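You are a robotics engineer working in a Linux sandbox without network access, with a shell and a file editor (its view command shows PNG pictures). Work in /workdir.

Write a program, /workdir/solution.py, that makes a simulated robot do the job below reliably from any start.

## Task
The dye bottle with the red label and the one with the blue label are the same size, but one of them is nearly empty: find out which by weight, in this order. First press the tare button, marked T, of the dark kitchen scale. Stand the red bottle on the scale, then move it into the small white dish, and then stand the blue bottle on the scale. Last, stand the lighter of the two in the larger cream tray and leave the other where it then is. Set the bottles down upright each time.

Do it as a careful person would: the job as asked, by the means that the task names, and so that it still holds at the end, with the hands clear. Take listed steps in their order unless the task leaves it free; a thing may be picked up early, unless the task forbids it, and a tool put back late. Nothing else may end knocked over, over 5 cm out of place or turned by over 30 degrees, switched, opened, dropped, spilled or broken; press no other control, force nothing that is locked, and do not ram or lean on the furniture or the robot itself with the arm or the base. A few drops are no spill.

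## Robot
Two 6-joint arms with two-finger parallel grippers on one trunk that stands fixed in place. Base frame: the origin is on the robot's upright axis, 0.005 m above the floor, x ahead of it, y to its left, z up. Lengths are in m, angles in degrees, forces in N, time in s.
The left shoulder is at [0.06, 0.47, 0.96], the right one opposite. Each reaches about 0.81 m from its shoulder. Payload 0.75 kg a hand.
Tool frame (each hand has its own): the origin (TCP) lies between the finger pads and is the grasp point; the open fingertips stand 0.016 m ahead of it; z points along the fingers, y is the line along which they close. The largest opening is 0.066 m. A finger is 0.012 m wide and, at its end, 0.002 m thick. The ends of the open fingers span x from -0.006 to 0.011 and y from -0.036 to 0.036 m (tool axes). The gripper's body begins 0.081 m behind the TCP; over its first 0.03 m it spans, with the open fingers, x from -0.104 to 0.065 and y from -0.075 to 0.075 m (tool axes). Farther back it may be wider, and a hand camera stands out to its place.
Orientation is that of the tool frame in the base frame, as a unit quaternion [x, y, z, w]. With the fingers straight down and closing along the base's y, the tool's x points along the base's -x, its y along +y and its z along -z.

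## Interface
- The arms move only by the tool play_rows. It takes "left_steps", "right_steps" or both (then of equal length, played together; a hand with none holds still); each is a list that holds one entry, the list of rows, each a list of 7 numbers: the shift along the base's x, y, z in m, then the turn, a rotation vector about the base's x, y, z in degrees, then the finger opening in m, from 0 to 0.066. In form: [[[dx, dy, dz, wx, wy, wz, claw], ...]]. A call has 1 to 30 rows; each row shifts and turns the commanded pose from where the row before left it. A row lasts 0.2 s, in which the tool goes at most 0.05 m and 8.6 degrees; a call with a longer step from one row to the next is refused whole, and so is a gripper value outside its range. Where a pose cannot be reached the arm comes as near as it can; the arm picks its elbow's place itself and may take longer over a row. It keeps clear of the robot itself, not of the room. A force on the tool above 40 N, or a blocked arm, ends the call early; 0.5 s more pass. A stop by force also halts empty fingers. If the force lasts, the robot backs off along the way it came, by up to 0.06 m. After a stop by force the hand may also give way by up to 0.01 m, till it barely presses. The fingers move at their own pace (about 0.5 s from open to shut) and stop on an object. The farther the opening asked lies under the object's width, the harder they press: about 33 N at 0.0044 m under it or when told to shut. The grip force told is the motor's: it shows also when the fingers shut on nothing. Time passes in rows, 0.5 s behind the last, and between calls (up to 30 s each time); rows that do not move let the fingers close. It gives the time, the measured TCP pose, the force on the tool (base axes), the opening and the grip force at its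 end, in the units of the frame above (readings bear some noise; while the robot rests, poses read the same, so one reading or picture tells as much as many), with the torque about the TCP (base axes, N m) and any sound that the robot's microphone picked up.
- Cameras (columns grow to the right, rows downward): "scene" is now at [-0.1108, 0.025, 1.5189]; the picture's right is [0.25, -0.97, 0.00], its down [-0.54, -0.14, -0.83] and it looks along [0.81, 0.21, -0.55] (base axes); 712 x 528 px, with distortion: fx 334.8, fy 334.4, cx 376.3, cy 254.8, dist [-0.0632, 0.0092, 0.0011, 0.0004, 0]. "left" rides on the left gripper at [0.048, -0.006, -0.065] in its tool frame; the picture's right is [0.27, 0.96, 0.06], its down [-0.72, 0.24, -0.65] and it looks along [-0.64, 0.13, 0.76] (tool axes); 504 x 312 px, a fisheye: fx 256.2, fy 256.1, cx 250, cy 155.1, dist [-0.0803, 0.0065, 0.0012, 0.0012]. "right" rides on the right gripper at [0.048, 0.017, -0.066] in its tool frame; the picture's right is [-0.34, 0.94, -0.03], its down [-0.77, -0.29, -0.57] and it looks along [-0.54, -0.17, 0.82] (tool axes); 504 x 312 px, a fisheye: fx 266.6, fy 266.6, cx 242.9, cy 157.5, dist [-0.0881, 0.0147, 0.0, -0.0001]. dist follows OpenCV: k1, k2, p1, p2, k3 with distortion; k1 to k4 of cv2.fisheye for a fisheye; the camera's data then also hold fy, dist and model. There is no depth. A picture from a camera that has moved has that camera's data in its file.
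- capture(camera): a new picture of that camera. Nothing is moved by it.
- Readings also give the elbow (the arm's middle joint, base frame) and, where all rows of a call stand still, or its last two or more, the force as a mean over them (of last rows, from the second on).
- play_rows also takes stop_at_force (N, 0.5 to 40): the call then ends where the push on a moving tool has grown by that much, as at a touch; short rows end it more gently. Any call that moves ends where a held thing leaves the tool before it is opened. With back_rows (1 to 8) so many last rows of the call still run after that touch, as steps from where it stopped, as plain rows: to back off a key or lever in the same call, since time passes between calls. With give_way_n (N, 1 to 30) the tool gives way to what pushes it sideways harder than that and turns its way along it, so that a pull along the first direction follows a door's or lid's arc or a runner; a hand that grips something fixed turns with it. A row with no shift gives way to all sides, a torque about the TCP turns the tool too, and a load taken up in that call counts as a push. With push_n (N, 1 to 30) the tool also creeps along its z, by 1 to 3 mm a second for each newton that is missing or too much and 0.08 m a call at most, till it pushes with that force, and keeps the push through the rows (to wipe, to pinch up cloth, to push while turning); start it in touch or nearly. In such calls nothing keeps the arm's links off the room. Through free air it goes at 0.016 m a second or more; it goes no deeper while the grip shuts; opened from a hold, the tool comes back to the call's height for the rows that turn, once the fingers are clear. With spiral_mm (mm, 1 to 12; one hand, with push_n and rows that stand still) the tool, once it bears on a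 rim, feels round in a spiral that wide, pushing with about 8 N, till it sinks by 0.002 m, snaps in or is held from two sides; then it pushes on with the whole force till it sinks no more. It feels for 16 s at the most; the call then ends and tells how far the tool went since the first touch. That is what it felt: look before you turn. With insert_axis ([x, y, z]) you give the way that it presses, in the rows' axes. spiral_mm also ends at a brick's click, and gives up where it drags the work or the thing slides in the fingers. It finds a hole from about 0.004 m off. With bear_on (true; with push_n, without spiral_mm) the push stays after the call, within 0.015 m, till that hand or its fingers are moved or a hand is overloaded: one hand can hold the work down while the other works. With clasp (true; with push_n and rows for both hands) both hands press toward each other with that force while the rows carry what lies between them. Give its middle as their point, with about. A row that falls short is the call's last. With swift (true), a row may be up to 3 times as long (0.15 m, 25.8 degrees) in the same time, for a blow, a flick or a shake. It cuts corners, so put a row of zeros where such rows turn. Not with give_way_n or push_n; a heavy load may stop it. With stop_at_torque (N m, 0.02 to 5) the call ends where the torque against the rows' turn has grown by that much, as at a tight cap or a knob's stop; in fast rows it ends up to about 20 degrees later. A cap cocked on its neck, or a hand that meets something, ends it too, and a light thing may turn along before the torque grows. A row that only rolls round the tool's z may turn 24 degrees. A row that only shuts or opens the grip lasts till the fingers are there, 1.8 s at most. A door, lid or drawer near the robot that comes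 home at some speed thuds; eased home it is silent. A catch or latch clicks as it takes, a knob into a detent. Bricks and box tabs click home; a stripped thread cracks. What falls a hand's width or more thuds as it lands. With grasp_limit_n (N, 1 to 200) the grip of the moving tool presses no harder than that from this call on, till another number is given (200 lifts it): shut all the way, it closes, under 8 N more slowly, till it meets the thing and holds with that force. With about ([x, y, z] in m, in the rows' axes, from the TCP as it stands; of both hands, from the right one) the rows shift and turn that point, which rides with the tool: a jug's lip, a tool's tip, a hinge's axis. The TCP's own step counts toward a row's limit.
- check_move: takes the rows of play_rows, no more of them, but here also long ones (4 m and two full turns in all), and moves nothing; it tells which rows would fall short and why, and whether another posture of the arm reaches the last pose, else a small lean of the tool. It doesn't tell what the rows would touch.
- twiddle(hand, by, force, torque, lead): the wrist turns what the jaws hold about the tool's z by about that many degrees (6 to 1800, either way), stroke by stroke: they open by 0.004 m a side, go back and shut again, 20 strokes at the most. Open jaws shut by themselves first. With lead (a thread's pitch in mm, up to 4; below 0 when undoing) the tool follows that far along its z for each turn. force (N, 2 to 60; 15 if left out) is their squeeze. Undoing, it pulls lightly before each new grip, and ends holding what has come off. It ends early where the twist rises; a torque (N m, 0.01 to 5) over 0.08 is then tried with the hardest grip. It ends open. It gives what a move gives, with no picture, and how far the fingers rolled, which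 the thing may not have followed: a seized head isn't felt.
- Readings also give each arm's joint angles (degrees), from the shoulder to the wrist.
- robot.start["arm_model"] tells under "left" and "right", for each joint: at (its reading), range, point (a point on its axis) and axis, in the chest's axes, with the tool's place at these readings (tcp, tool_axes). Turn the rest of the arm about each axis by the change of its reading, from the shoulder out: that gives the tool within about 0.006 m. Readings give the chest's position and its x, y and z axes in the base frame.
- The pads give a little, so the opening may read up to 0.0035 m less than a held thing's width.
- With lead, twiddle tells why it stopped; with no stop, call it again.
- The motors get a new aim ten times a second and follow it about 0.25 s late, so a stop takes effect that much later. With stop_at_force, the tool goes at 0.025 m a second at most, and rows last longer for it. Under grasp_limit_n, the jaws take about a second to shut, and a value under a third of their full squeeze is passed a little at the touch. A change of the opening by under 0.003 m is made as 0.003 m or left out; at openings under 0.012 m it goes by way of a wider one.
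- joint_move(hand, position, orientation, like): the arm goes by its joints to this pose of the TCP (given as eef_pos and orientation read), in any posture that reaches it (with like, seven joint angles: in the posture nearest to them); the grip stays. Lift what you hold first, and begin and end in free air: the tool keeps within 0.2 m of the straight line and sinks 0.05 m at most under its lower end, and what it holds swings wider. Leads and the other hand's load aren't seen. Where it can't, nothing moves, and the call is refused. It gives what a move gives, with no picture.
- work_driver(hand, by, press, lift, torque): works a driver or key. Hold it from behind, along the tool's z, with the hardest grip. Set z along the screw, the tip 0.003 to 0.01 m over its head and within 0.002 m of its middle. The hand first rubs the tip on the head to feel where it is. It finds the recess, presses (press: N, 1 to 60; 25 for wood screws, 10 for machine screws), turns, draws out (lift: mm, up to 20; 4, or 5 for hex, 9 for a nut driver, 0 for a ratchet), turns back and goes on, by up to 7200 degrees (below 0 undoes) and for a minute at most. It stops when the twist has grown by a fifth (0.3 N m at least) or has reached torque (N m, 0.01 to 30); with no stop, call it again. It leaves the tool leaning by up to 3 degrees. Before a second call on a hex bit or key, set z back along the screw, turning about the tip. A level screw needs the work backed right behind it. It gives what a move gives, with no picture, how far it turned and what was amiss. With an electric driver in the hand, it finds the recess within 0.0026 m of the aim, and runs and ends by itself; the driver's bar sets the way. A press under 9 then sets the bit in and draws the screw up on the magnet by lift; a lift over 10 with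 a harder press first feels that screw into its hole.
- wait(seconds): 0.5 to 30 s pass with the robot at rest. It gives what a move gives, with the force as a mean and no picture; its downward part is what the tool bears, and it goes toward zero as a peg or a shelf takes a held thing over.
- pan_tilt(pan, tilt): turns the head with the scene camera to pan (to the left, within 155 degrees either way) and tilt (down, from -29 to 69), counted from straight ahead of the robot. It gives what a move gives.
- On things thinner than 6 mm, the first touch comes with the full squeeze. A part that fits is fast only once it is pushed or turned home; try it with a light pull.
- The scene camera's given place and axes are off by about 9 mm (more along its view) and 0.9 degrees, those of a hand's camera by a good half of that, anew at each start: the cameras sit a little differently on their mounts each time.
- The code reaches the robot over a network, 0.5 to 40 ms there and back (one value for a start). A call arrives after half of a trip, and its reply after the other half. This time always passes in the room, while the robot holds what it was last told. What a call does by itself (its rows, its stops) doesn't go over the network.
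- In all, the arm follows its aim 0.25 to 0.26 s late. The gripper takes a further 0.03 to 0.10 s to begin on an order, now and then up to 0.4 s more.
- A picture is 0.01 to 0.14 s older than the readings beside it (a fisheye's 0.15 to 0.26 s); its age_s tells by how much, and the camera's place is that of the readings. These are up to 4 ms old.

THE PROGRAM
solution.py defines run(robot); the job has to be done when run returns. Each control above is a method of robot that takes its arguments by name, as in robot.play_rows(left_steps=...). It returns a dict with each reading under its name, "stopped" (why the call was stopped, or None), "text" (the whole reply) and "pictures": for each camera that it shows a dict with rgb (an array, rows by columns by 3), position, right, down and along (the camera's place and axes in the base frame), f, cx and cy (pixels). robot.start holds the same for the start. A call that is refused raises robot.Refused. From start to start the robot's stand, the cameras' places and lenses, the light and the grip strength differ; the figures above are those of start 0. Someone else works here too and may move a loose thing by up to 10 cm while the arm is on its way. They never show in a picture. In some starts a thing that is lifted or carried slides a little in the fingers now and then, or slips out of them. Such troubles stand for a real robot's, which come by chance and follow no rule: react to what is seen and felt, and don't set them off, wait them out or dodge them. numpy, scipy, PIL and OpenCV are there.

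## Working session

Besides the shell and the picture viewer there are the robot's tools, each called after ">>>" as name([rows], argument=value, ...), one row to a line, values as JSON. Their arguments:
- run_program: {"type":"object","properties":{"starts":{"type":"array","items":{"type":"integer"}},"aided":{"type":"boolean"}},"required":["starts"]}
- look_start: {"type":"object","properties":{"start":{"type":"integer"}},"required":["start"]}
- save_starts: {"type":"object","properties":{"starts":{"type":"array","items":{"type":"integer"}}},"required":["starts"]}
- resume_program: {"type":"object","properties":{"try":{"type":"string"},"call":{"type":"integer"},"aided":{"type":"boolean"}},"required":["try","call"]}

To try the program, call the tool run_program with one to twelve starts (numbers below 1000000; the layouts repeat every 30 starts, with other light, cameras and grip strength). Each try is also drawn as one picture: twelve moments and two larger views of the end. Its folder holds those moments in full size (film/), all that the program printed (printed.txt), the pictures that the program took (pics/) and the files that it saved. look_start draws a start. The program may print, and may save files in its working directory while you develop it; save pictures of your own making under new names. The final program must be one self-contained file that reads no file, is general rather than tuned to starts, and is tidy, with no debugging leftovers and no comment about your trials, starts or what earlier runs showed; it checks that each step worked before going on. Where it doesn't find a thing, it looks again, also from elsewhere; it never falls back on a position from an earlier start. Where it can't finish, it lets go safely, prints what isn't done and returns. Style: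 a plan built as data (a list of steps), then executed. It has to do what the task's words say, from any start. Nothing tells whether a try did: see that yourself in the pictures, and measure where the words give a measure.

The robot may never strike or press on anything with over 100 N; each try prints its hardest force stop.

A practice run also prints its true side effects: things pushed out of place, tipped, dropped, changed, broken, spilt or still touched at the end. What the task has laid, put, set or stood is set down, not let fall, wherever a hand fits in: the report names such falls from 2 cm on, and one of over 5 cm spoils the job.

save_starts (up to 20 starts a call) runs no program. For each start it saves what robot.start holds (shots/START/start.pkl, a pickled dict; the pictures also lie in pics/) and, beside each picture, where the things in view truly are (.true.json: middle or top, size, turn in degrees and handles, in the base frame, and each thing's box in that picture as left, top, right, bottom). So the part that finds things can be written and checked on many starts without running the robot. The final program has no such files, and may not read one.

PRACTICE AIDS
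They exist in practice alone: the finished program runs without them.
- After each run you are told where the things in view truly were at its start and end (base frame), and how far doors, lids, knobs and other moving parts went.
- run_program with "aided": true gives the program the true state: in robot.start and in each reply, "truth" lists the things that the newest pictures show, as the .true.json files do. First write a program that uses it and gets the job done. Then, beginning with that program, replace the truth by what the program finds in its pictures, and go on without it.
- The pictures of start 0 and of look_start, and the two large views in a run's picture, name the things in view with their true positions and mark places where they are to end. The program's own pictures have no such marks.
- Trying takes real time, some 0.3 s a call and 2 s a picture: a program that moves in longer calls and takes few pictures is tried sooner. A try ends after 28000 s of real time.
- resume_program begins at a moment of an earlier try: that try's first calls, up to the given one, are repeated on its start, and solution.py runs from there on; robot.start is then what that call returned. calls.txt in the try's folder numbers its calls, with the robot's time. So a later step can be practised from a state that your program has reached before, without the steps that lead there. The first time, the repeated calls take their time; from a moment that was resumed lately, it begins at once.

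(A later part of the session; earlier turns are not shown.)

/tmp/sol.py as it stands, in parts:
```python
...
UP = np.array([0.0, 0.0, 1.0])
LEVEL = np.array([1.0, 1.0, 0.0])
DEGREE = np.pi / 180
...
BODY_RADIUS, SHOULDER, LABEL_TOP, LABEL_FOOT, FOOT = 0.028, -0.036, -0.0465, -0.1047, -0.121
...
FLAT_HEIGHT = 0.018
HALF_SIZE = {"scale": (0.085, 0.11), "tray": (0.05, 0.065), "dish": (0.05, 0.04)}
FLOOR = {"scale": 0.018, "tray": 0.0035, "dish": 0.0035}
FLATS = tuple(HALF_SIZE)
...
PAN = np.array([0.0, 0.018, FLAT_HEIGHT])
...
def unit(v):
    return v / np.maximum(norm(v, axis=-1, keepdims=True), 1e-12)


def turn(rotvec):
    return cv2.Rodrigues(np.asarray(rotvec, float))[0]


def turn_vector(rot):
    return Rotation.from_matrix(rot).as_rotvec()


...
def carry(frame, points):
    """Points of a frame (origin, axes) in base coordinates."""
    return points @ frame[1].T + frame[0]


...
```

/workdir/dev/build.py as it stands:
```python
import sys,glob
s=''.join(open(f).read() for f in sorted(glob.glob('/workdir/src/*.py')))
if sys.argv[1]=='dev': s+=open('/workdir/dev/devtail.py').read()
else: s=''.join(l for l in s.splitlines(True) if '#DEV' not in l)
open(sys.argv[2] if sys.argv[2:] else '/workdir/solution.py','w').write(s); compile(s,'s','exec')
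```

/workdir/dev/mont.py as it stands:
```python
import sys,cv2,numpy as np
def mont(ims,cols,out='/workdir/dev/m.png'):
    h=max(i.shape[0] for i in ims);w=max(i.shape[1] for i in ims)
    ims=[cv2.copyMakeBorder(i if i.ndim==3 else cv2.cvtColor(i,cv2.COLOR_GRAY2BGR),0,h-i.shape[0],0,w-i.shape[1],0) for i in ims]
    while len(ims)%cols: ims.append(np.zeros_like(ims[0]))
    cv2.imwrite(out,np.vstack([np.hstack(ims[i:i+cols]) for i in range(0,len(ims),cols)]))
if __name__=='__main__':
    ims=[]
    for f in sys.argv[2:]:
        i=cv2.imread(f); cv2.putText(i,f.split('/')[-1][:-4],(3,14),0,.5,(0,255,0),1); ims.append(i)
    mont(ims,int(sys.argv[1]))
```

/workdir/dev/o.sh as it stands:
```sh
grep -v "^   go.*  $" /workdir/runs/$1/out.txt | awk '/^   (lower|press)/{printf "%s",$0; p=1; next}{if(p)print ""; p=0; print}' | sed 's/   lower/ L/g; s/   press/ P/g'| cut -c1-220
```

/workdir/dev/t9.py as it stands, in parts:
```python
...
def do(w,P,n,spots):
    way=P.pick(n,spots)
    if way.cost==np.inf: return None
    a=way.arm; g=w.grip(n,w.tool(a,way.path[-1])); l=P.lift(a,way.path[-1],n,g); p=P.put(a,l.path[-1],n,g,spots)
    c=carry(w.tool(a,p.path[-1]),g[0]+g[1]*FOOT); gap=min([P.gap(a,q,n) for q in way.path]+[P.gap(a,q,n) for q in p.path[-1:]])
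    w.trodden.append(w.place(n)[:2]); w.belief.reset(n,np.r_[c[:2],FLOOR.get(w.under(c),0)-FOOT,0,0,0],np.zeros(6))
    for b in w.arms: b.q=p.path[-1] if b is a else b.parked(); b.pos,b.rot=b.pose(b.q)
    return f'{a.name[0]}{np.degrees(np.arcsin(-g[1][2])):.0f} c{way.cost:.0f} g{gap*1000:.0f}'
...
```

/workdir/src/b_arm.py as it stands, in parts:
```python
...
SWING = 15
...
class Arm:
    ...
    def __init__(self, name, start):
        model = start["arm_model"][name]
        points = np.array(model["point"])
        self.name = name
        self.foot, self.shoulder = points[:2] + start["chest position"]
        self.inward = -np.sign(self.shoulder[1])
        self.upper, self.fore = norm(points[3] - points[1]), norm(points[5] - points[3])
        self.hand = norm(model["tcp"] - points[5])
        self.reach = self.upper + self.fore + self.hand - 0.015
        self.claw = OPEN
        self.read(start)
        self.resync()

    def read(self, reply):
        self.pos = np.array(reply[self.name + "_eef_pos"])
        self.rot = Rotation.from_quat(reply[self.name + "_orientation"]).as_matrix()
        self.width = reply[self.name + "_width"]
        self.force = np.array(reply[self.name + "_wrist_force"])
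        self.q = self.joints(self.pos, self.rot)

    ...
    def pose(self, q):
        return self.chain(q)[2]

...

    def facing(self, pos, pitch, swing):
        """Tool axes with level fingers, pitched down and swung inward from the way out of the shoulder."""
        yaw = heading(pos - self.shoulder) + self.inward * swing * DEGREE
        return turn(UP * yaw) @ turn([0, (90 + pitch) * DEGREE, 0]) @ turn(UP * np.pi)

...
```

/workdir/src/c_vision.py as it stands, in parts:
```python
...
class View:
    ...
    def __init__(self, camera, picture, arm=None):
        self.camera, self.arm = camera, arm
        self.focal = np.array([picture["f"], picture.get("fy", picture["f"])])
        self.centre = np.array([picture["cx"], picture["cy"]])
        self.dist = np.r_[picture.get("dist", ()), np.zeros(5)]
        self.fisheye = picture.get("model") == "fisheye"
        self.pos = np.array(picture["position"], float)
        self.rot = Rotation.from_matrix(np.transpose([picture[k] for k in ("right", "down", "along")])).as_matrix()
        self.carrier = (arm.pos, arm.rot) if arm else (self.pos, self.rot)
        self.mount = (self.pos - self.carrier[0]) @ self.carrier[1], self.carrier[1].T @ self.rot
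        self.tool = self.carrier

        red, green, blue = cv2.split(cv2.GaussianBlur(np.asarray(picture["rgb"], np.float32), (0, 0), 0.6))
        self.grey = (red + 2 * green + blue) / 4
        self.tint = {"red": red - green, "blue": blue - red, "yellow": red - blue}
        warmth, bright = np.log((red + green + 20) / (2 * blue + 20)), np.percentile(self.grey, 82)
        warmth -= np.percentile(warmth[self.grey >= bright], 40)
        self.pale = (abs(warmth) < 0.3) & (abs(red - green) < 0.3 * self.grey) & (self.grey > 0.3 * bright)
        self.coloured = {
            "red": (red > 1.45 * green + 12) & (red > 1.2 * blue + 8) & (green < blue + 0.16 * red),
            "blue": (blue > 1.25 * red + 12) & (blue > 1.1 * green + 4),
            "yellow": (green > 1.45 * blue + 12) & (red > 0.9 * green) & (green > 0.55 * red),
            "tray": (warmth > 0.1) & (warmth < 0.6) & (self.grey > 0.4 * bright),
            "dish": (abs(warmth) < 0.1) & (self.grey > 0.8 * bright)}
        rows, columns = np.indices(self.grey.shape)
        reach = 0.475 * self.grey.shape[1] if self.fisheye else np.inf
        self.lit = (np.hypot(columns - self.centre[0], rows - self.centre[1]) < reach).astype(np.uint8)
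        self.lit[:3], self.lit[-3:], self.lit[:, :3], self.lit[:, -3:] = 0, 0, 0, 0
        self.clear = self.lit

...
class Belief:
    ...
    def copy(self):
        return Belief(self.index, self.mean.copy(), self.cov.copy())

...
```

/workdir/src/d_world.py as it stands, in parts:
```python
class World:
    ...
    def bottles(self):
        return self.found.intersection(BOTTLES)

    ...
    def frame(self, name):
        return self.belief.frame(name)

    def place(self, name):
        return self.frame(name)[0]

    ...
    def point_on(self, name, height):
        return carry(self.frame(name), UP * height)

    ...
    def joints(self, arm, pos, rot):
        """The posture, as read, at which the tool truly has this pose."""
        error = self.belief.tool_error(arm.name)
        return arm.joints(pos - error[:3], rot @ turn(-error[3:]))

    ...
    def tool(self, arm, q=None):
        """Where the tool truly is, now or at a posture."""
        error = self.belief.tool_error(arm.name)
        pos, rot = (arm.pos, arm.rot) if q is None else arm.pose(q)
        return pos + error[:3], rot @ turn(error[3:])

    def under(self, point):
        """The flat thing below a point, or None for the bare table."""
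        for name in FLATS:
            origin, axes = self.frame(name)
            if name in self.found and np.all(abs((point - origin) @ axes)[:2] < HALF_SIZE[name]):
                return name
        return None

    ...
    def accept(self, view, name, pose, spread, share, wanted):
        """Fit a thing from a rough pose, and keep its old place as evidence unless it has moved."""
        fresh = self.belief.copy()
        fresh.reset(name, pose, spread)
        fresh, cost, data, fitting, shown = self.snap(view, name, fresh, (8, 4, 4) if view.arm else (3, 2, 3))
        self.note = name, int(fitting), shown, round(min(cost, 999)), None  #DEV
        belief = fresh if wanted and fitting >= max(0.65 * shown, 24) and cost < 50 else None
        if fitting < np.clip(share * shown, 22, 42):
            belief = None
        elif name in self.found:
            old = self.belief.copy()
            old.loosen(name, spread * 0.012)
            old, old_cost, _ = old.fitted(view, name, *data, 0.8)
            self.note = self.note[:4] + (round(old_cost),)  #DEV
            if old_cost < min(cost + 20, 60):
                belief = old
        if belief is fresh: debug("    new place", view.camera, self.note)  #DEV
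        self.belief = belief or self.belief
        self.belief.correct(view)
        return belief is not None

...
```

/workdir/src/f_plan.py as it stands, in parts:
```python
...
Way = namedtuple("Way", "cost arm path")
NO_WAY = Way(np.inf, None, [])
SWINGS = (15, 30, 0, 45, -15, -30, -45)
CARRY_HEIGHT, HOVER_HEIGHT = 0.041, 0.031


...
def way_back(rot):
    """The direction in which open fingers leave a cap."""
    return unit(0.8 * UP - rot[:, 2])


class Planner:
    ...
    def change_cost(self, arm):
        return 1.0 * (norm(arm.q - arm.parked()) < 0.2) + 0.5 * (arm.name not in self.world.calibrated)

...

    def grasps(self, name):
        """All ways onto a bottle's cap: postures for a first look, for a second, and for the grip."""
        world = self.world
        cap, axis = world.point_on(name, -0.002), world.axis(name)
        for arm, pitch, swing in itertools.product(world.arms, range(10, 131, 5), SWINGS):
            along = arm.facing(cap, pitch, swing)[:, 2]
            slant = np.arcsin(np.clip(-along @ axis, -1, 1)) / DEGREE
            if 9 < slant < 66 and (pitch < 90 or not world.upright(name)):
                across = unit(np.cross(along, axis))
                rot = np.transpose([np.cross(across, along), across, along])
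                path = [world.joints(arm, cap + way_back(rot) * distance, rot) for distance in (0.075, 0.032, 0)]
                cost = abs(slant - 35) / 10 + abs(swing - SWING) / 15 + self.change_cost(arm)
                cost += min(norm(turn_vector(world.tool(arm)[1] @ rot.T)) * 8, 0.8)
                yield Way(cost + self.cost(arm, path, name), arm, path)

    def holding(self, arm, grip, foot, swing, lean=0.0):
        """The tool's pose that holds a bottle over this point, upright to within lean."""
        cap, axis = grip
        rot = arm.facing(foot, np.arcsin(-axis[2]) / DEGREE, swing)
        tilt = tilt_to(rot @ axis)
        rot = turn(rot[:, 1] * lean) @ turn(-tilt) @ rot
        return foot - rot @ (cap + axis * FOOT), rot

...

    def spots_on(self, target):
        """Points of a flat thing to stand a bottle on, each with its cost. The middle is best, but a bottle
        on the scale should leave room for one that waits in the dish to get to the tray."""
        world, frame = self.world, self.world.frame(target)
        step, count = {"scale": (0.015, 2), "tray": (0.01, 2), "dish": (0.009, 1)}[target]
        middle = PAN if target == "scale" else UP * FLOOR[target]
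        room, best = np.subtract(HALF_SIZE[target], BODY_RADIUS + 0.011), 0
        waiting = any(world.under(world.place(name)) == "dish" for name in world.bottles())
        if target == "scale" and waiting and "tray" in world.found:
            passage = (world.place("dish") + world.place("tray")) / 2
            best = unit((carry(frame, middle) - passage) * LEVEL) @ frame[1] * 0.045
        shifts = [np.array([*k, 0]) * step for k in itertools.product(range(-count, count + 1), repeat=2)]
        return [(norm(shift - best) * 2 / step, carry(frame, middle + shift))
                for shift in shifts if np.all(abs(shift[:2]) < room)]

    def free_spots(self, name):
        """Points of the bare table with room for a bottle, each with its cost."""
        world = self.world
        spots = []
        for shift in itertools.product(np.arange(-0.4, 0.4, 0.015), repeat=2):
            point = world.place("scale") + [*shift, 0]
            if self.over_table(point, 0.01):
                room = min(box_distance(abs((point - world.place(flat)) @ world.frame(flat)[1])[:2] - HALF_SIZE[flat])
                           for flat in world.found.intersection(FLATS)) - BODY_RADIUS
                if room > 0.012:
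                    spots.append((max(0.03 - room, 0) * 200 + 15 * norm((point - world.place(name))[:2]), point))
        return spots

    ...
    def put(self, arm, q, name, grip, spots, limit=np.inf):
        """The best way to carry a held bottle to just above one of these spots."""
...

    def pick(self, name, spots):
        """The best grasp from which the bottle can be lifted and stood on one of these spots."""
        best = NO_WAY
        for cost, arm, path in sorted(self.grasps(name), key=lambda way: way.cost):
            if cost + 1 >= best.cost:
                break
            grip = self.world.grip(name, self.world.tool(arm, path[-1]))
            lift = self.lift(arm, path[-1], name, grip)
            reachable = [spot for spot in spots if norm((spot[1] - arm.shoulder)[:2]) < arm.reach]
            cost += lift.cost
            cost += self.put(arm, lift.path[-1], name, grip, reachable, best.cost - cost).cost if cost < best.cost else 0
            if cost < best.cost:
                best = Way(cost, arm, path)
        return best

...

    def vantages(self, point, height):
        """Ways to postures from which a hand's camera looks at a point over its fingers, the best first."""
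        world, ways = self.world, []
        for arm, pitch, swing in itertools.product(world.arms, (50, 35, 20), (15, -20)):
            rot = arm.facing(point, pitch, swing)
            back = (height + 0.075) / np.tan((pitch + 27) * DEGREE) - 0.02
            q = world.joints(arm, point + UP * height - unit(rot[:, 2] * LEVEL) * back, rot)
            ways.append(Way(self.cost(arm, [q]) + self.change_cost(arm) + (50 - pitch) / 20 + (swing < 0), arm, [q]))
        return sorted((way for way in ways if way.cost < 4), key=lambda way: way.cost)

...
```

View /workdir/runs/011_start13/film.png

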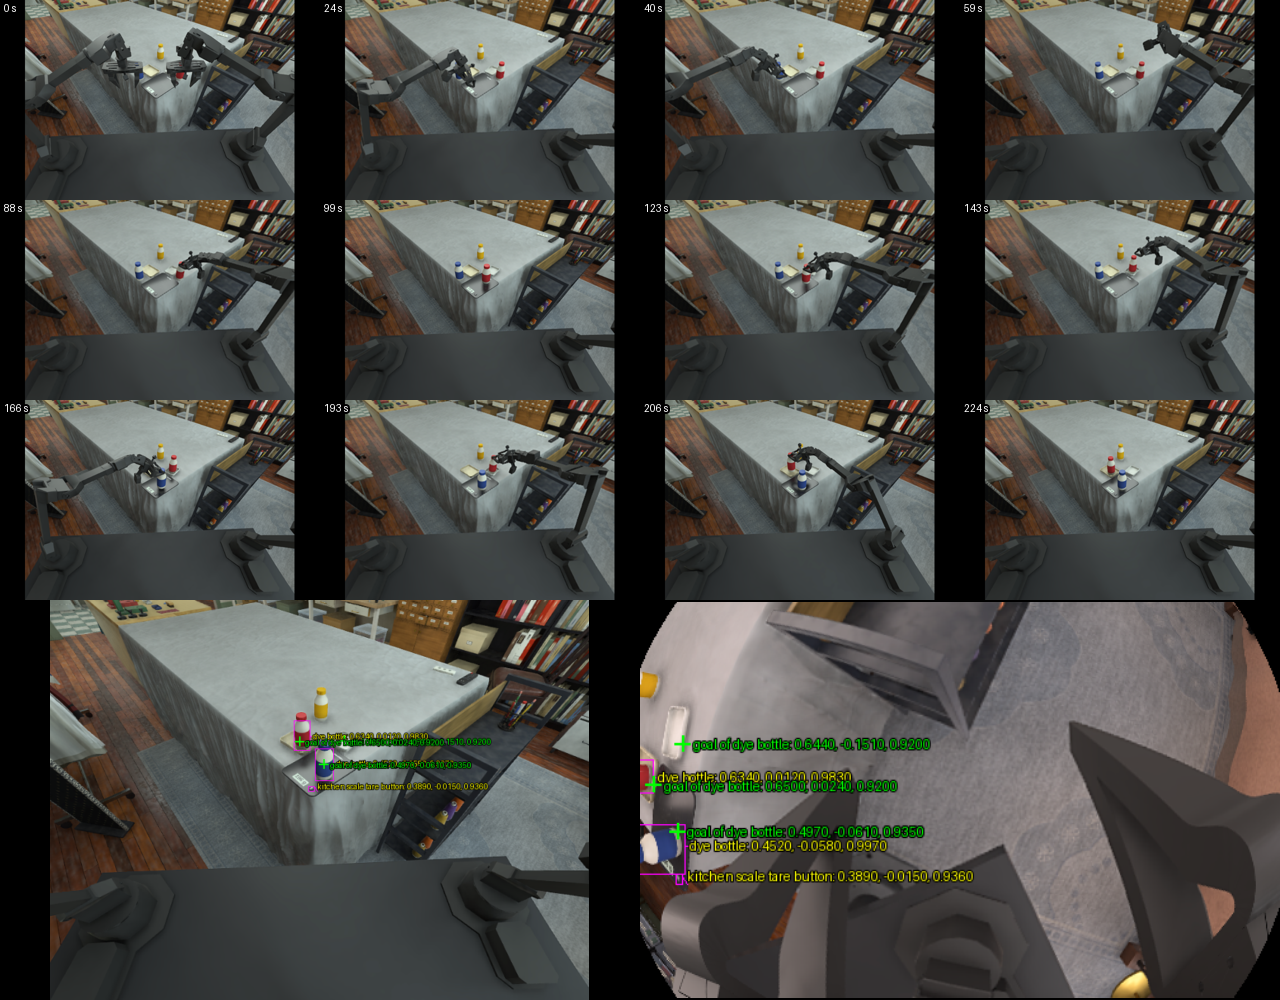

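```bash
cd /workdir && export OMP_NUM_THREADS=1 && bash dev/o.sh 011_start26 | grep -v "new place scene" | cut -c1-170 | tail -42; python3 - <<'E'
import pickle,json,glob
for r in('011_start13','011_start26'):
    L=pickle.load(open(f'runs/{r}/log.pkl','rb')); w={}
    for i,(n,a,o) in enumerate(L):
        if n.startswith('play'):
            h=list(a)[0][:-6]
            if .028<w.get(h,1)<.045 and o[h+'_width']<.028:
                print(r,i,len(a[h+'_steps'][0]),o['stopped'],o.get('heard'),o['text'][:700])
                for m,b,p in L[i:]:
                    if m.startswith('capture'): print([(t['centre'],t['tilt']) for t in p['truth'] if t['name']=='dye bottle']); break
            w[h]=o[h+'_width']
t=json.load(open(glob.glob('shots/0/pics/*scene.true.json')[0])); print([x for x in (t if isinstance(t,list) else t['things']) if 'pan' in x['name'] or 'top' in x])
E
DBG=blue python3 dev/rp.py 011_start13 | grep -A1 -E "^2[6-9]|^3[0-2]"
```

```text
  way blue left 2.7 [ -20.2   16.2   95.   -53.7   24.4 -114.8] pitch 33.0
 look 146s left  S[-2,2,5] T[-2,1,5] R[-2,2,5] B[-2,2,5] [-1, -2, 1, 0, -1, -1]
  way blue left 1.1 [ -20.8   16.    95.5  -53.1   23.8 -115.5] pitch 34.0
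 look 148s left  S[-2,2,5] T[-2,1,5] R[-2,3,5] B[-2,2,5] [-1, -4, 1, 0, -1, -1]
 look 152s shut  B[-4,2,5] 
 look 154s left  S[-2,2,5] T[-2,2,5] R[-2,3,5] [-1, -4, 0, 0, -1, -1]
 look 154s scene  S[-2,2,5] T[-2,2,5] D[-5,2,5] R[-2,3,5] B[-1,3,4]t0/2 Y[0,4,4] 
  put blue ('scale',) seen 2.5 miss 182 [ 0.5 -1.5 -0.5] [ 46.3  -0.2 -33.7]
 look 159s left  S[-2,2,5] T[-2,1,5] D[-5,2,5] R[-2,3,5] B[-3,1,6]t0/2 [-4, -5, 1, 0, -1, -1]
 look 159s scene  S[-2,2,5] no-tray D[-5,2,5] R[-1,3,5] B[-3,2,6]t1/2 Y[1,4,4] 
  put blue ('scale',) seen 2.9 miss 4 [ 1.9 -0.5 -2.1] [ 46.4  -0.1 -33.7]
 L 7.9 -1.6 L 4.8 1.0 L 1.5 0.7 L 1.3 3.8
 look 168s scene  S[-2,2,5] no-tray D[-5,2,5] R[-1,3,5] B[1,2,2] Y[1,4,4] 
 look 168s left  S[-2,3,5] T[-2,1,5] D[-5,3,5] R[-1,3,5] B[-2,2,5] Y[1,4,4] [-3, -5, 0, 1, -1, -1]
display 196 0.95 [0.9 0.9]
 look 170s left  S[-2,3,5] T[-2,1,5] D[-5,3,5] R[-1,3,5] B[-2,2,5] Y[1,4,4] [-2, -5, 0, 1, -1, -1]
display 196 0.95 [0.9 0.9]
STEP stand the lighter bottle in the tray
  way red left 2.2 [ -37.7   58.7   28.3  -31.3   37.8 -143.1] pitch 28.0
 look 173s left  T[-2,1,4] D[-4,3,4] R[-2,3,5] Y[0,4,4] [-3, -4, 1, 1, -1, -1]
  way red left 1.7 [ -37.9   59.2   27.5  -30.2   38.2 -143.9] pitch 29.0
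 look 175s left  D[-3,3,4] R[-2,3,5] Y[0,4,4] [-2, -5, 1, 1, -1, -1]
 look 178s shut  R[-3,3,5] 
TROUBLE the bottle slipped out of the fingers
 look 188s scene  S T[-5,3,-4] D[-13,2,-4] R B Y 
  way red left 3.1 [ -38.3   58.7   33.1  -37.8   30.  -137.5] pitch 24.0
 look 197s left  R[0,6,1] Y[-4,9,5] [0, -1, -2, 1, -1, -1]
  way red left 1.7 [ -37.8   57.6   33.4  -39.8   31.1 -134.7] pitch 24.0
 look 198s left  R[1,6,2] [0, -1, -2, 1, -1, -1]
  way red left 1.3 [ -37.8   57.5   33.6  -39.6   30.9 -134.9] pitch 24.0
 look 200s left  R[0,7,2] [0, -2, -2, 1, -1, -1]
 look 205s shut  R[-2,5,2]t0/1 
 look 206s left  no-tray R[0,6,2]t1/1 [0, -2, -2, 1, -1, -1]
 look 206s scene  S[-7,6,6] T[-6,6,6] D[-15,4,6] R[0,6,2]t1/1 B[-6,5,5] 
  put red ('tray',) seen 0.4 miss 189 [ 0.9 -0.6 -2.5] [ 51.9  -0.8 -24.4]
 look 212s left  no-tray R[-2,7,0]t1/0 Y[-4,8,7] [-1, -1, -4, 0, -2, -1]
 look 212s scene  S[-8,6,6] T[-7,6,6] D[-16,4,6] R[0,8,2]t1/0 B[-7,4,6] Y[-5,9,6] 
  put red ('tray',) seen 2.7 miss 4 [ 0.8 -0.3 -3. ] [ 51.6   0.4 -24.8]
 L 24.6 0.8 L 24.2 3.6 L 26.6 6.4 L 23.0 0.4 L 20.2 1.2 L 16.4 0.2 L 12.4 0.0 L 5.4 -3.0 L 3.7 2.3 L -0.2 0.1 L -4.0 0.2
 look 226s scene  S[-8,6,6] T[-8,7,6] D[-16,4,6] R[-1,9,2] B[-7,5,6] Y[-5,10,6] 
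STEP clear the hands and check the outcome
 look 231s scene  S T[-8,7,6] D[-16,4,6] R B Y 
011_start13 46 9 stopped in row 8 (right hand): the held thing left the tool; the commanded pose is now the measured one None time_s: 91.9
left_eef_pos: [0.302, 0.6172, 1.2396]
left_orientation: [0.942, 0.128, 0.308, -0.047]
left_wrist_force: [-1.8, 0.2, -2.7]
left_torque: [-0.08, -0.05, -0.07]
left_width: 0.066
left_grip_force: 0.1
left_joint angles: [-41.5, -28.2, 0.0, 88.6, 14.6, 86.0, 157.3]
left_elbow: [-0.007, 0.411, 1.253]
right_eef_pos: [0.4937, -0.0664, 1.0841]
right_orientation: [0.781, 0.411, 0.402, -0.241]
right_wrist_force: [0.2, 1.7, 0.8]
right_torque: [0.05, -0.24, -0.15]
right_width: 0.0
right_grip_force: 16.3
right_joint angles: [37.0, 15.5, 0.0, 81.6, 33.6, 33.4, 141.6]
right_elbow: [0.1701, -0.3868, 1.2328]
right joints allow a turn about the tool's z of: [30.0, -310.0]
chest position: [0.0002, 0
[([0.513, -0.09, 0.997], 0), ([0.574, 0.097, 0.979], 0)]
011_start26 127 5 stopped in row 5 (left hand): the held thing left the tool; the commanded pose is now the measured one None time_s: 180.0
left_eef_pos: [0.5927, -0.0267, 1.0677]
left_orientation: [0.746, -0.433, 0.441, 0.248]
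left_wrist_force: [20.5, -15.0, 6.2]
left_torque: [0.34, 0.24, -0.21]
left_width: 0.0
left_grip_force: 25.0
left_joint angles: [38.0, 50.6, 0.0, 27.6, 26.5, 46.0, 149.2]
left_elbow: [0.2731, 0.304, 1.1041]
right_eef_pos: [0.3021, -0.6125, 1.2424]
right_orientation: [0.942, -0.114, 0.313, 0.044]
right_wrist_force: [-2.3, 0.2, -3.1]
right_torque: [0.05, -0.11, 0.04]
right_width: 0.0659
right_grip_force: 0.1
right_joint angles: [-41.6, -28.5, 0.0, 88.5, 15.7, 86.3, 155.9]
right_elbow: [-0.0079, -0.41, 1.252]
left joints allow a turn about the tool's z of: [320.0, -20.0]
chest position: [0.0, 0.
[([0.594, -0.035, 0.977], 0), ([0.415, 0.075, 0.991], 0)]
[{'name': 'kitchen scale pan', 'top': [0.45, 0.137, 0.923], 'size': [0.146, 0.14], 'yaw': -136.0}, {'name': 'gem dish', 'top': [0.639, 0.083, 0.908], 'size': [0.088, 0.068], 'yaw': 144.0}, {'name': 'finished work tray', 'top': [0.582, 0.251, 0.908], 'size': [0.088, 0.118], 'yaw': 133.0}]
26     left True ('blue', 68, 70, 3, 2) [574.  97. 121.   0.   0.   0.] 0.88
 look 154s left  S[-2,1,4] T[-1,-1,4] D[-3,0,4] R[-2,-1,5] B[0,0,5] [1, -6, 1, 0, 0, 0]
27     left False ('blue', 28, 60, 5, None) [573.  92. 149.   0.   1.  -0.] 0.93
 look 159s left  no-scale T[-1,-1,4] D[-3,0,4] R[-2,-1,5] [1, -6, 0, 0, 0, 0]
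28     scene True ('blue', 72, 73, 5, 5) [584.  95. 147.   0.   6.  -0.] 0.86
 look 159s scene  S[-2,1,4] T[-1,-1,4] D[-4,0,4] R[-2,-1,5] B[0,1,3]t0/1 Y[-1,-2,5] 
29     left False ('blue', 30, 58, 6, None) [451. -55. 152.   0.  -0.   0.] 0.93
 look 165s left  S[-2,0,3] no-tray D[-3,0,3] R[-2,0,5] [-2, -6, 4, 0, 0, 0]
30     scene True ('blue', 70, 70, 2, 2) [449. -52. 154.   0.  -0.   0.] 0.93
 look 165s scene  S[-2,0,3] no-tray D[-4,0,3] R[-2,0,5] B[1,0,1]t0/1 Y[0,-1,4] 
31     scene True ('blue', 97, 97, 5, 4) [454. -56. 139.   0.   0.   0.] 0.91
 look 173s scene  S[-2,0,3] no-tray D[-4,1,3] R[-2,0,5] B[4,1,0] Y[0,-1,4] 
32     left True ('blue', 84, 88, 9, 10) [450. -57. 139.   0.   0.   0.] 0.92
 look 173s left  S[-2,0,4] no-tray D[-3,1,4] R[-2,0,5] B[-1,1,5] [-1, -6, 0, 0, 0, 0]
```

```bash
cd /workdir && export OMP_NUM_THREADS=1 && python3 dev/rp.py 011_start13 14 27 29 37 >/dev/null
```

```text
(no output)
```

View /workdir/dev/m.png

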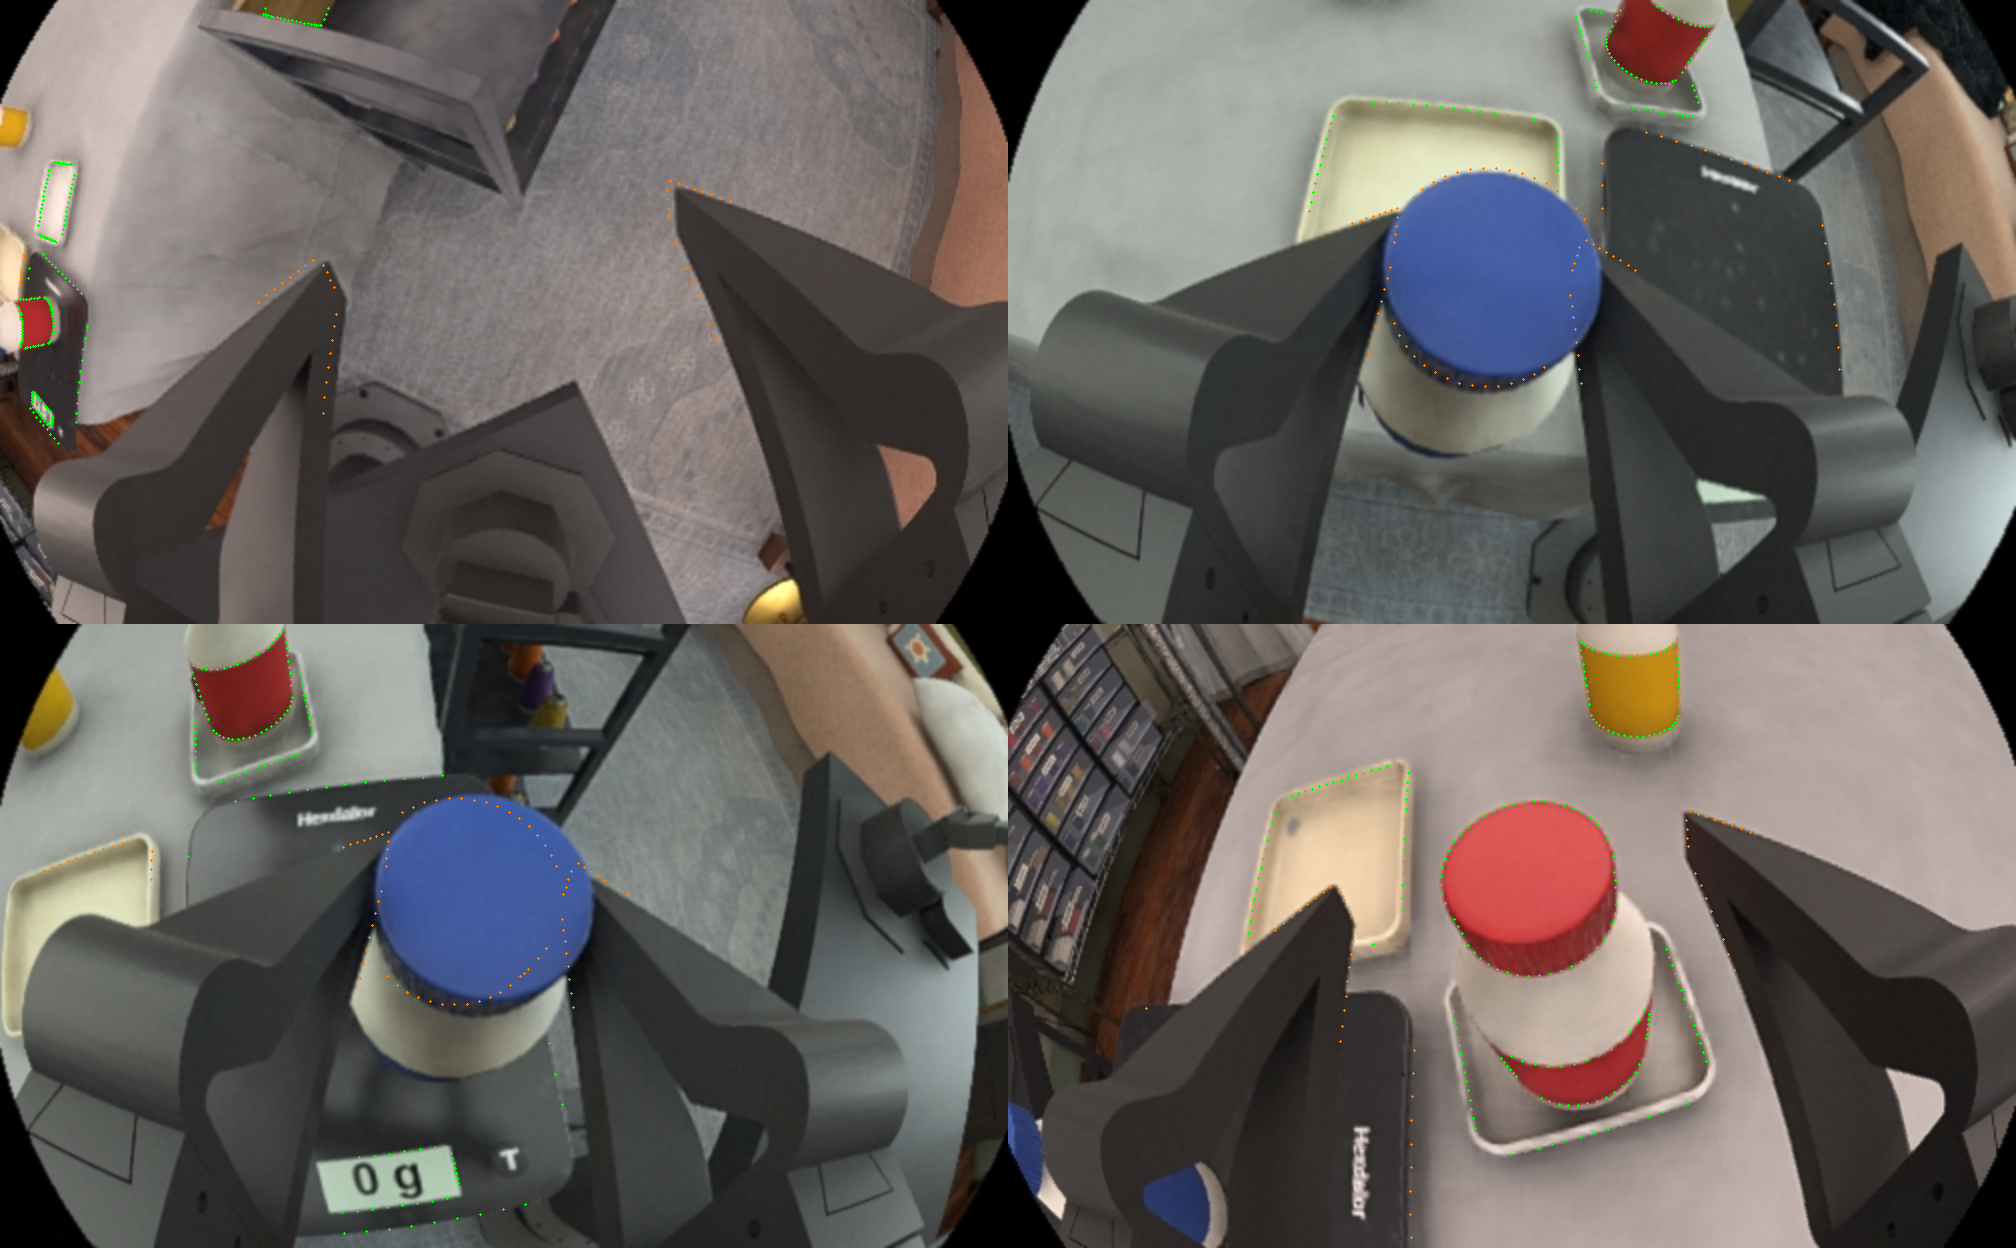

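```bash
cd /workdir && cat dev/t9.py; export OMP_NUM_THREADS=1; time python3 dev/t9.py 13 21 23
```

```text
# planner on the true layouts
import os,sys,glob,json
os.system('python3 /workdir/dev/build.py dev /tmp/sol.py'); exec(open('/tmp/sol.py').read())
def world_of(k):
    d=f'/workdir/shots/{k}'; st=pickle.load(open(d+'/start.pkl','rb')); T=[]
    for kk in range(k%30,120,30):
      for f in glob.glob(f'/workdir/shots/{kk}/pics/*.true.json'):
        t=json.load(open(f)); T+=t if isinstance(t,list) else t['things']
    arms={h:Arm(h,st) for h in('left','right')}; w=World(list(arms.values()))
    g=lambda n:[t for t in T if t['name']==n]
    z=g('kitchen scale')[0]['foot_top_z'][0]; w.belief.reset('table',np.r_[0,0,z,0,0,0],np.zeros(6))
    for n,tn in _TN.items():
        t=g(tn)[0]; w.belief.reset(n,np.r_[t.get('centre',t.get('top'))[:2],0,0,0,t['yaw']*DEGREE],np.zeros(6)); w.found.add(n)
    B=g('dye bottle')+g('dye bottle cap')
    for n,f in(('red','dish'),('blue','tray')):
        t=min([b for b in B if n=='red' or b['tilt']<50],key=lambda t:norm(t['centre']-w.place(f))); w.belief.reset(n,np.r_[t['centre'][:2],.121,0,0,0],np.zeros(6)); w.found.add(n)
        if t['tilt']>50:
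            c=np.array([b for b in g('dye bottle cap') if b['tilt']>50][0]['centre']); m=[b for b in g('dye bottle') if b['tilt']>50][0]['centre']
            w.belief.reset(n,np.r_[c-UP*z,tilt_to(unit(c-m))],np.zeros(6))
    m=(w.place('tray')+w.place('dish'))/2; w.belief.reset('yellow',np.r_[(m+unit(m-w.place('scale'))*.18)[:2],.121,0,0,0],np.zeros(6)); w.found.add('yellow')
    for a in arms.values(): a.q=a.parked(); a.pos,a.rot=a.pose(a.q)
    return w
def do(w,P,n,spots):
    way=P.pick(n,spots)
    if way.cost==np.inf: return None
    a=way.arm; g=w.grip(n,w.tool(a,way.path[-1])); l=P.lift(a,way.path[-1],n,g); p=P.put(a,l.path[-1],n,g,spots)
    c=carry(w.tool(a,p.path[-1]),g[0]+g[1]*FOOT); gap=min([P.gap(a,q,n) for q in way.path]+[P.gap(a,q,n) for q in p.path[-1:]])
    w.trodden.append(w.place(n)[:2]); w.belief.reset(n,np.r_[c[:2],FLOOR.get(w.under(c),0)-FOOT,0,0,0],np.zeros(6))
    for b in w.arms: b.q=p.path[-1] if b is a else b.parked(); b.pos,b.rot=b.pose(b.q)
    return f'{a.name[0]}{np.degrees(np.arcsin(-g[1][2])):.0f} c{way.cost:.0f} g{gap*1000:.0f}'
if __name__=='__main__':
  for k in map(int,sys.argv[1:]) if sys.argv[1:] else range(30):
    try: w=world_of(k)
    except IndexError: print(k,'no truth'); continue
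    P=Planner(w); t=time.time(); pr=P.press(); s=f'{k} press {pr.arm.name[0]}{pr.cost:.0f}'
    for n,tg in[('red',None)]*(not w.upright('red'))+[('red','scale'),('red','dish'),('blue','scale'),('red','tray')]:
        r=do(w,P,n,(P.spots_on(tg) if tg else P.free_spots(n)))
        if r is None and tg: r=f'RELAY {do(w,P,n,P.relay_spots(n,tg))} {w.under(w.place(n))} {do(w,P,n,(P.spots_on(tg) if tg else P.free_spots(n)))}'
        s+=f' | {r}'
    print(s,f'{time.time()-t:.1f}s')
13 press r2 | r35 c3 g51 | r35 c1 g51 | l35 c3 g51 | r10 c13 g26 3.7s
21 press r2 | r35 c3 g51 | r15 c4 g46 | l35 c4 g51 | RELAY r10 c22 g18 scale None 2.3s
23 press l2 | r35 c3 g51 | r20 c3 g47 | l35 c3 g51 | l15 c4 g29 1.0s
real	0m7.637s
user	0m7.396s
sys	0m0.063s
```

```bash
cd /workdir && export OMP_NUM_THREADS=1 && python3 - <<'E'
s=open('src/c_vision.py').read()
s=s.replace('''        self.tint = {"red": red - green, "blue": blue - red, "yellow": red - blue}
''','''        self.tint = {"red": red - green - self.grey / 5, "blue": blue - red - self.grey / 5, "yellow": red - blue}
''')
open('src/c_vision.py','w').write(s)

s=open('src/d_world.py').read()
s=s.replace('''fitting >= max(0.65 * shown, 24) and''','''fitting >= max(0.65 * shown, 24 if name in FLATS else 36) and''')
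s=s.replace('''        elif name in self.found:
            old = self.belief.copy()
''','''        elif name in self.found and not (spread is self.STANDING and abs(pose[2] - self.belief[name][2]) > 0.0025):
            old = self.belief.copy()
''')
s=s.replace('''    def under(self, point):''','''    @contextlib.contextmanager
    def supposing(self, name, spot):
        """Think of a bottle as standing on this spot."""
        belief, self.belief = self.belief, self.belief.copy()
        self.belief[name][:] = np.r_[spot - UP * (FOOT + belief.table), 0, 0, 0]
        yield
        self.belief = belief

    def under(self, point):''')
open('src/d_world.py','w').write(s)

s=open('src/f_plan.py').read()
a=s.index('    def grasps(self'); b=s.index('    def holding(self')
s=s[:a]+'''    def grasps(self, name):
        """Ways onto a bottle's cap, clear or not: postures for a first look, for a second, and for the grip.
        The hand comes slantwise from beyond the cap, and from above if the bottle lies."""
        world = self.world
        cap, axis, upright = world.point_on(name, -0.002), world.axis(name), world.axis(name)[2] > 0.7
        for arm, slant, swing in itertools.product(world.arms, range(10, 66, 5), SWINGS):
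            side = unit((arm.shoulder - cap) * LEVEL) if upright else UP
            across = turn(axis * arm.inward * swing * DEGREE * (1 if upright else 0.5)) @ unit(np.cross(axis, side))
            along = turn(-across * slant * DEGREE) @ np.cross(axis, across)
            rot = np.transpose([np.cross(across, along), across, along])
            path = [world.joints(arm, cap + way_back(rot) * distance, rot) for distance in (0.075, 0.032, 0)]
            cost = abs(slant - 35) / 10 + abs(swing - SWING * upright) / 15 + self.change_cost(arm)
            yield Way(cost + min(norm(turn_vector(world.tool(arm)[1] @ rot.T)) * 8, 0.8), arm, path)

'''+s[b:]
a=s.index('    def spots_on(self'); b=s.index('    def free_spots(self')
s=s[:a]+'''    def spots_on(self, target):
        """Points of a flat thing to stand a bottle on, each with its cost; the middle is best."""
        step, count = {"scale": (0.015, 2), "tray": (0.01, 2), "dish": (0.009, 1)}[target]
        middle = PAN if target == "scale" else UP * FLOOR[target]
        room = np.subtract(HALF_SIZE[target], BODY_RADIUS + 0.011)
        shifts = [np.array([*k, 0]) * step for k in itertools.product(range(-count, count + 1), repeat=2)]
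        return [(norm(shift) * 2 / step, carry(self.world.frame(target), middle + shift))
                for shift in shifts if np.all(abs(shift[:2]) < room)]

'''+s[b:]
a=s.index('    def pick(self'); b=s.index('    def vantages(self')
s=s[:a]+'''    def pick(self, name, spots, limit=np.inf):
        """The best grasp from which the bottle can be lifted and stood on one of these spots."""
        best = NO_WAY._replace(cost=limit)
        for cost, arm, path in sorted(self.grasps(name), key=lambda way: way.cost):
            reachable = [spot for spot in spots if arm.spare_reach(spot[1]) > 0 and cost + spot[0] + 1 < best.cost]
            cost += self.cost(arm, path, name) if reachable else np.inf
            if cost < best.cost:
                grip = self.world.grip(name, self.world.tool(arm, path[-1]))
                lift = self.lift(arm, path[-1], name, grip)
                cost += lift.cost
            if cost < best.cost:
                cost += self.put(arm, lift.path[-1], name, grip, reachable, best.cost - cost).cost
            if cost < best.cost:
                best = Way(cost, arm, path)
        return best if best.arm else NO_WAY

    def foresee(self, name, spots, onward):
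        """The least cost of standing a bottle on a spot and of what then follows, and that spot."""
        best, tried = (np.inf, None), []
        for cost, spot in sorted(spots, key=lambda spot: spot[0]):
            if len(tried) < 25 and cost + 4 < best[0] and all(norm(spot - other) > 0.02 for other in tried):
                tried.append(spot)
                cost = self.pick(name, [(cost, spot)], best[0]).cost
                if cost < best[0]:
                    with self.world.supposing(name, spot):
                        cost += onward(best[0] - cost)
                if cost < best[0]:
                    best = cost, spot
        return best

    def journey(self, name, target, limit=np.inf):
        """The cost of taking a bottle to a target, and a spot to change grips at if it takes two."""
        def direct(limit):
            return self.pick(name, self.spots_on(target), limit).cost

        if (cost := direct(limit)) < np.inf or limit < RELAY_COST:
            return cost, None
        world, spots = self.world, self.free_spots(name)
        for x, y in itertools.product(np.linspace(-0.05, 0.05, 5), np.linspace(-0.025, 0.075, 5)):
            spots.append((2, carry(world.frame("scale"), np.array([x, y, FLAT_HEIGHT]))))
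        arms = [max(world.arms, key=lambda arm: arm.spare_reach(world.place(end))) for end in (name, target)]
        stops = []
        for cost, spot in spots:
            spare = min(arm.spare_reach(spot) for arm in arms)
            room = min((norm((spot - world.place(other))[:2]) for other in world.bottles() - {name}), default=1)
            if spare > 0.01 and room > 2.4 * BODY_RADIUS:
                stops.append((RELAY_COST + cost + 50 * (max(0.08 - spare, 0) + max(0.1 - room, 0)), spot))
        return self.foresee(name, stops, direct)

'''+s[b:]
s=s.replace("CARRY_HEIGHT, HOVER_HEIGHT = 0.041, 0.031","CARRY_HEIGHT, HOVER_HEIGHT = 0.041, 0.031\nRELAY_COST = 20")
open('src/f_plan.py','w').write(s)

s=open('src/b_arm.py').read()
s=s.replace("        self.reach = self.upper + self.fore + self.hand - 0.015\n","")
s=s.replace('''    def facing(self''','''    def spare_reach(self, point):
        return self.upper + self.fore + self.hand - 0.015 - norm((point - self.shoulder)[:2])

    def facing(self''')
open('src/b_arm.py','w').write(s)

s=open('dev/t9.py').read()
a=s.index("        r=do(w,P,n,(P"); b=s.index("        s+=f' | {r}'")
s=s[:a]+'''        sp=P.spots_on(tg) if tg else P.free_spots(n); r=''
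        if n=='blue':
            c,b=P.foresee(n,sp,lambda l:P.journey('red','tray',l)[0])
            if b is not None: sp=[(0,b)]; r=str((((b-w.place('scale'))@w.frame('scale')[1]-PAN)*1000).round()[:2])
        if tg:
            c,b=P.journey(n,tg)
            if b is not None: r=f"RELAY {do(w,P,n,[(0,b)])} {w.under(b)} {(((b-w.place('scale'))@w.frame('scale')[1])*1000).round()[:2]} "
        r+=str(do(w,P,n,sp))
'''+s[b:]
open('dev/t9.py','w').write(s)
E
python3 dev/t9.py
```

```text
0 press l2 | l35 c3 g51 | l35 c1 g51 | [ 0. -0.]l35 c2 g51 | l35 c2 g51 1.0s
1 press r2 | r35 c3 g35 | r35 c1 g51 | [ 0. -0.]r35 c2 g51 | r50 c3 g40 1.9s
2 press l2 | l35 c3 g51 | l35 c1 g45 | [0. 0.]l35 c2 g51 | l35 c2 g38 1.0s
3 press r2 | r50 c4 g36 | r35 c2 g51 | [ 0. -0.]r35 c2 g51 | r50 c4 g38 4.4s
4 press l2 | l35 c3 g51 | l30 c2 g43 | [ 0. -0.]l35 c2 g51 | l35 c2 g42 1.1s
5 press l2 | l35 c3 g51 | l35 c2 g51 | [ 0. -0.]l35 c2 g51 | l35 c2 g38 1.0s
6 press l2 | l35 c3 g51 | l35 c1 g50 | [-0.  0.]l35 c2 g51 | l35 c2 g42 1.0s
7 press r2 | r35 c3 g33 | r35 c1 g51 | [-0.  0.]r35 c2 g51 | r45 c3 g34 1.2s
8 press l2 | l35 c3 g51 | l35 c1 g42 | [-0.  0.]l35 c2 g51 | l35 c2 g31 1.0s
9 press r2 | r35 c3 g33 | r35 c1 g51 | [ 0. -0.]r35 c2 g51 | r35 c2 g28 0.9s
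10 press l2 | l35 c3 g51 | l35 c1 g48 | [-0.  0.]l35 c2 g51 | l35 c2 g47 1.0s
11 press r2 | r35 c4 g22 | r35 c1 g51 | [0. 0.]r35 c2 g51 | r60 c4 g50 9.7s
12 press r2 | r35 c3 g51 | r35 c1 g51 | [ 0. -0.]r35 c2 g51 | r35 c2 g37 1.0s
13 press r2 | r35 c3 g51 | r35 c1 g51 | [ 30. -30.]l35 c3 g51 | r10 c13 g26 182.1s
14 press r2 | r35 c3 g39 | r35 c1 g51 | [-0. -0.]r35 c2 g51 | r50 c4 g37 2.1s
15 press l2 | l35 c3 g51 | l30 c3 g40 | [-0.  0.]l35 c2 g51 | l35 c2 g35 1.0s
16 press l2 | l35 c3 g51 | l25 c3 g35 | [-0.  0.]l35 c2 g51 | l30 c3 g35 1.1s
17 press l2 | l35 c3 g51 | l35 c1 g51 | [-0.  0.]l35 c2 g51 | l35 c2 g38 0.9s
18 press r2 | r20 c8 g22 | r35 c2 g45 | r35 c1 g51 | [-0.  0.]r35 c2 g51 | r55 c4 g47 2.7s
19 press l2 | l35 c3 g51 | l30 c2 g44 | [ 0. -0.]l35 c2 g51 | l35 c2 g37 1.0s
20 press r2 | r35 c3 g28 | r35 c1 g51 | [-0.  0.]r35 c2 g51 | r45 c3 g35 1.3s
21 press r2 | r35 c3 g51 | r15 c4 g46 | [-30.  30.]l15 c5 g36 | RELAY r15 c7 g35 scale [50. -0.] l15 c7 g26 96.2s
22 press l2 | l35 c3 g51 | l35 c1 g47 | [ 0. -0.]l35 c2 g51 | l35 c1 g38 1.0s
23 press l2 | r35 c3 g51 | r20 c3 g47 | [-0.  0.]l35 c3 g51 | l20 c6 g17 3.1s
24 press l2 | l35 c3 g51 | l35 c1 g51 | [ 0. -0.]l35 c2 g51 | l35 c2 g44 1.0s
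25 press l2 | l35 c3 g51 | l25 c4 g43 | [ 0. -0.]l35 c2 g51 | l25 c3 g37 1.1s
26 press l2 | l35 c3 g51 | r35 c3 g51 | [ 15. -15.]l35 c3 g51 | l25 c3 g27 2.4s
27 press l2 | l35 c3 g51 | l35 c1 g46 | [-0.  0.]l35 c2 g51 | l35 c2 g38 0.9s
28 press l2 | l35 c3 g50 | l35 c2 g39 | [ 0. -0.]l35 c2 g50 | l35 c2 g51 1.0s
29 press l2 | l35 c3 g51 | l35 c1 g42 | [-0.  0.]l35 c2 g51 | l35 c1 g33 0.9s
```

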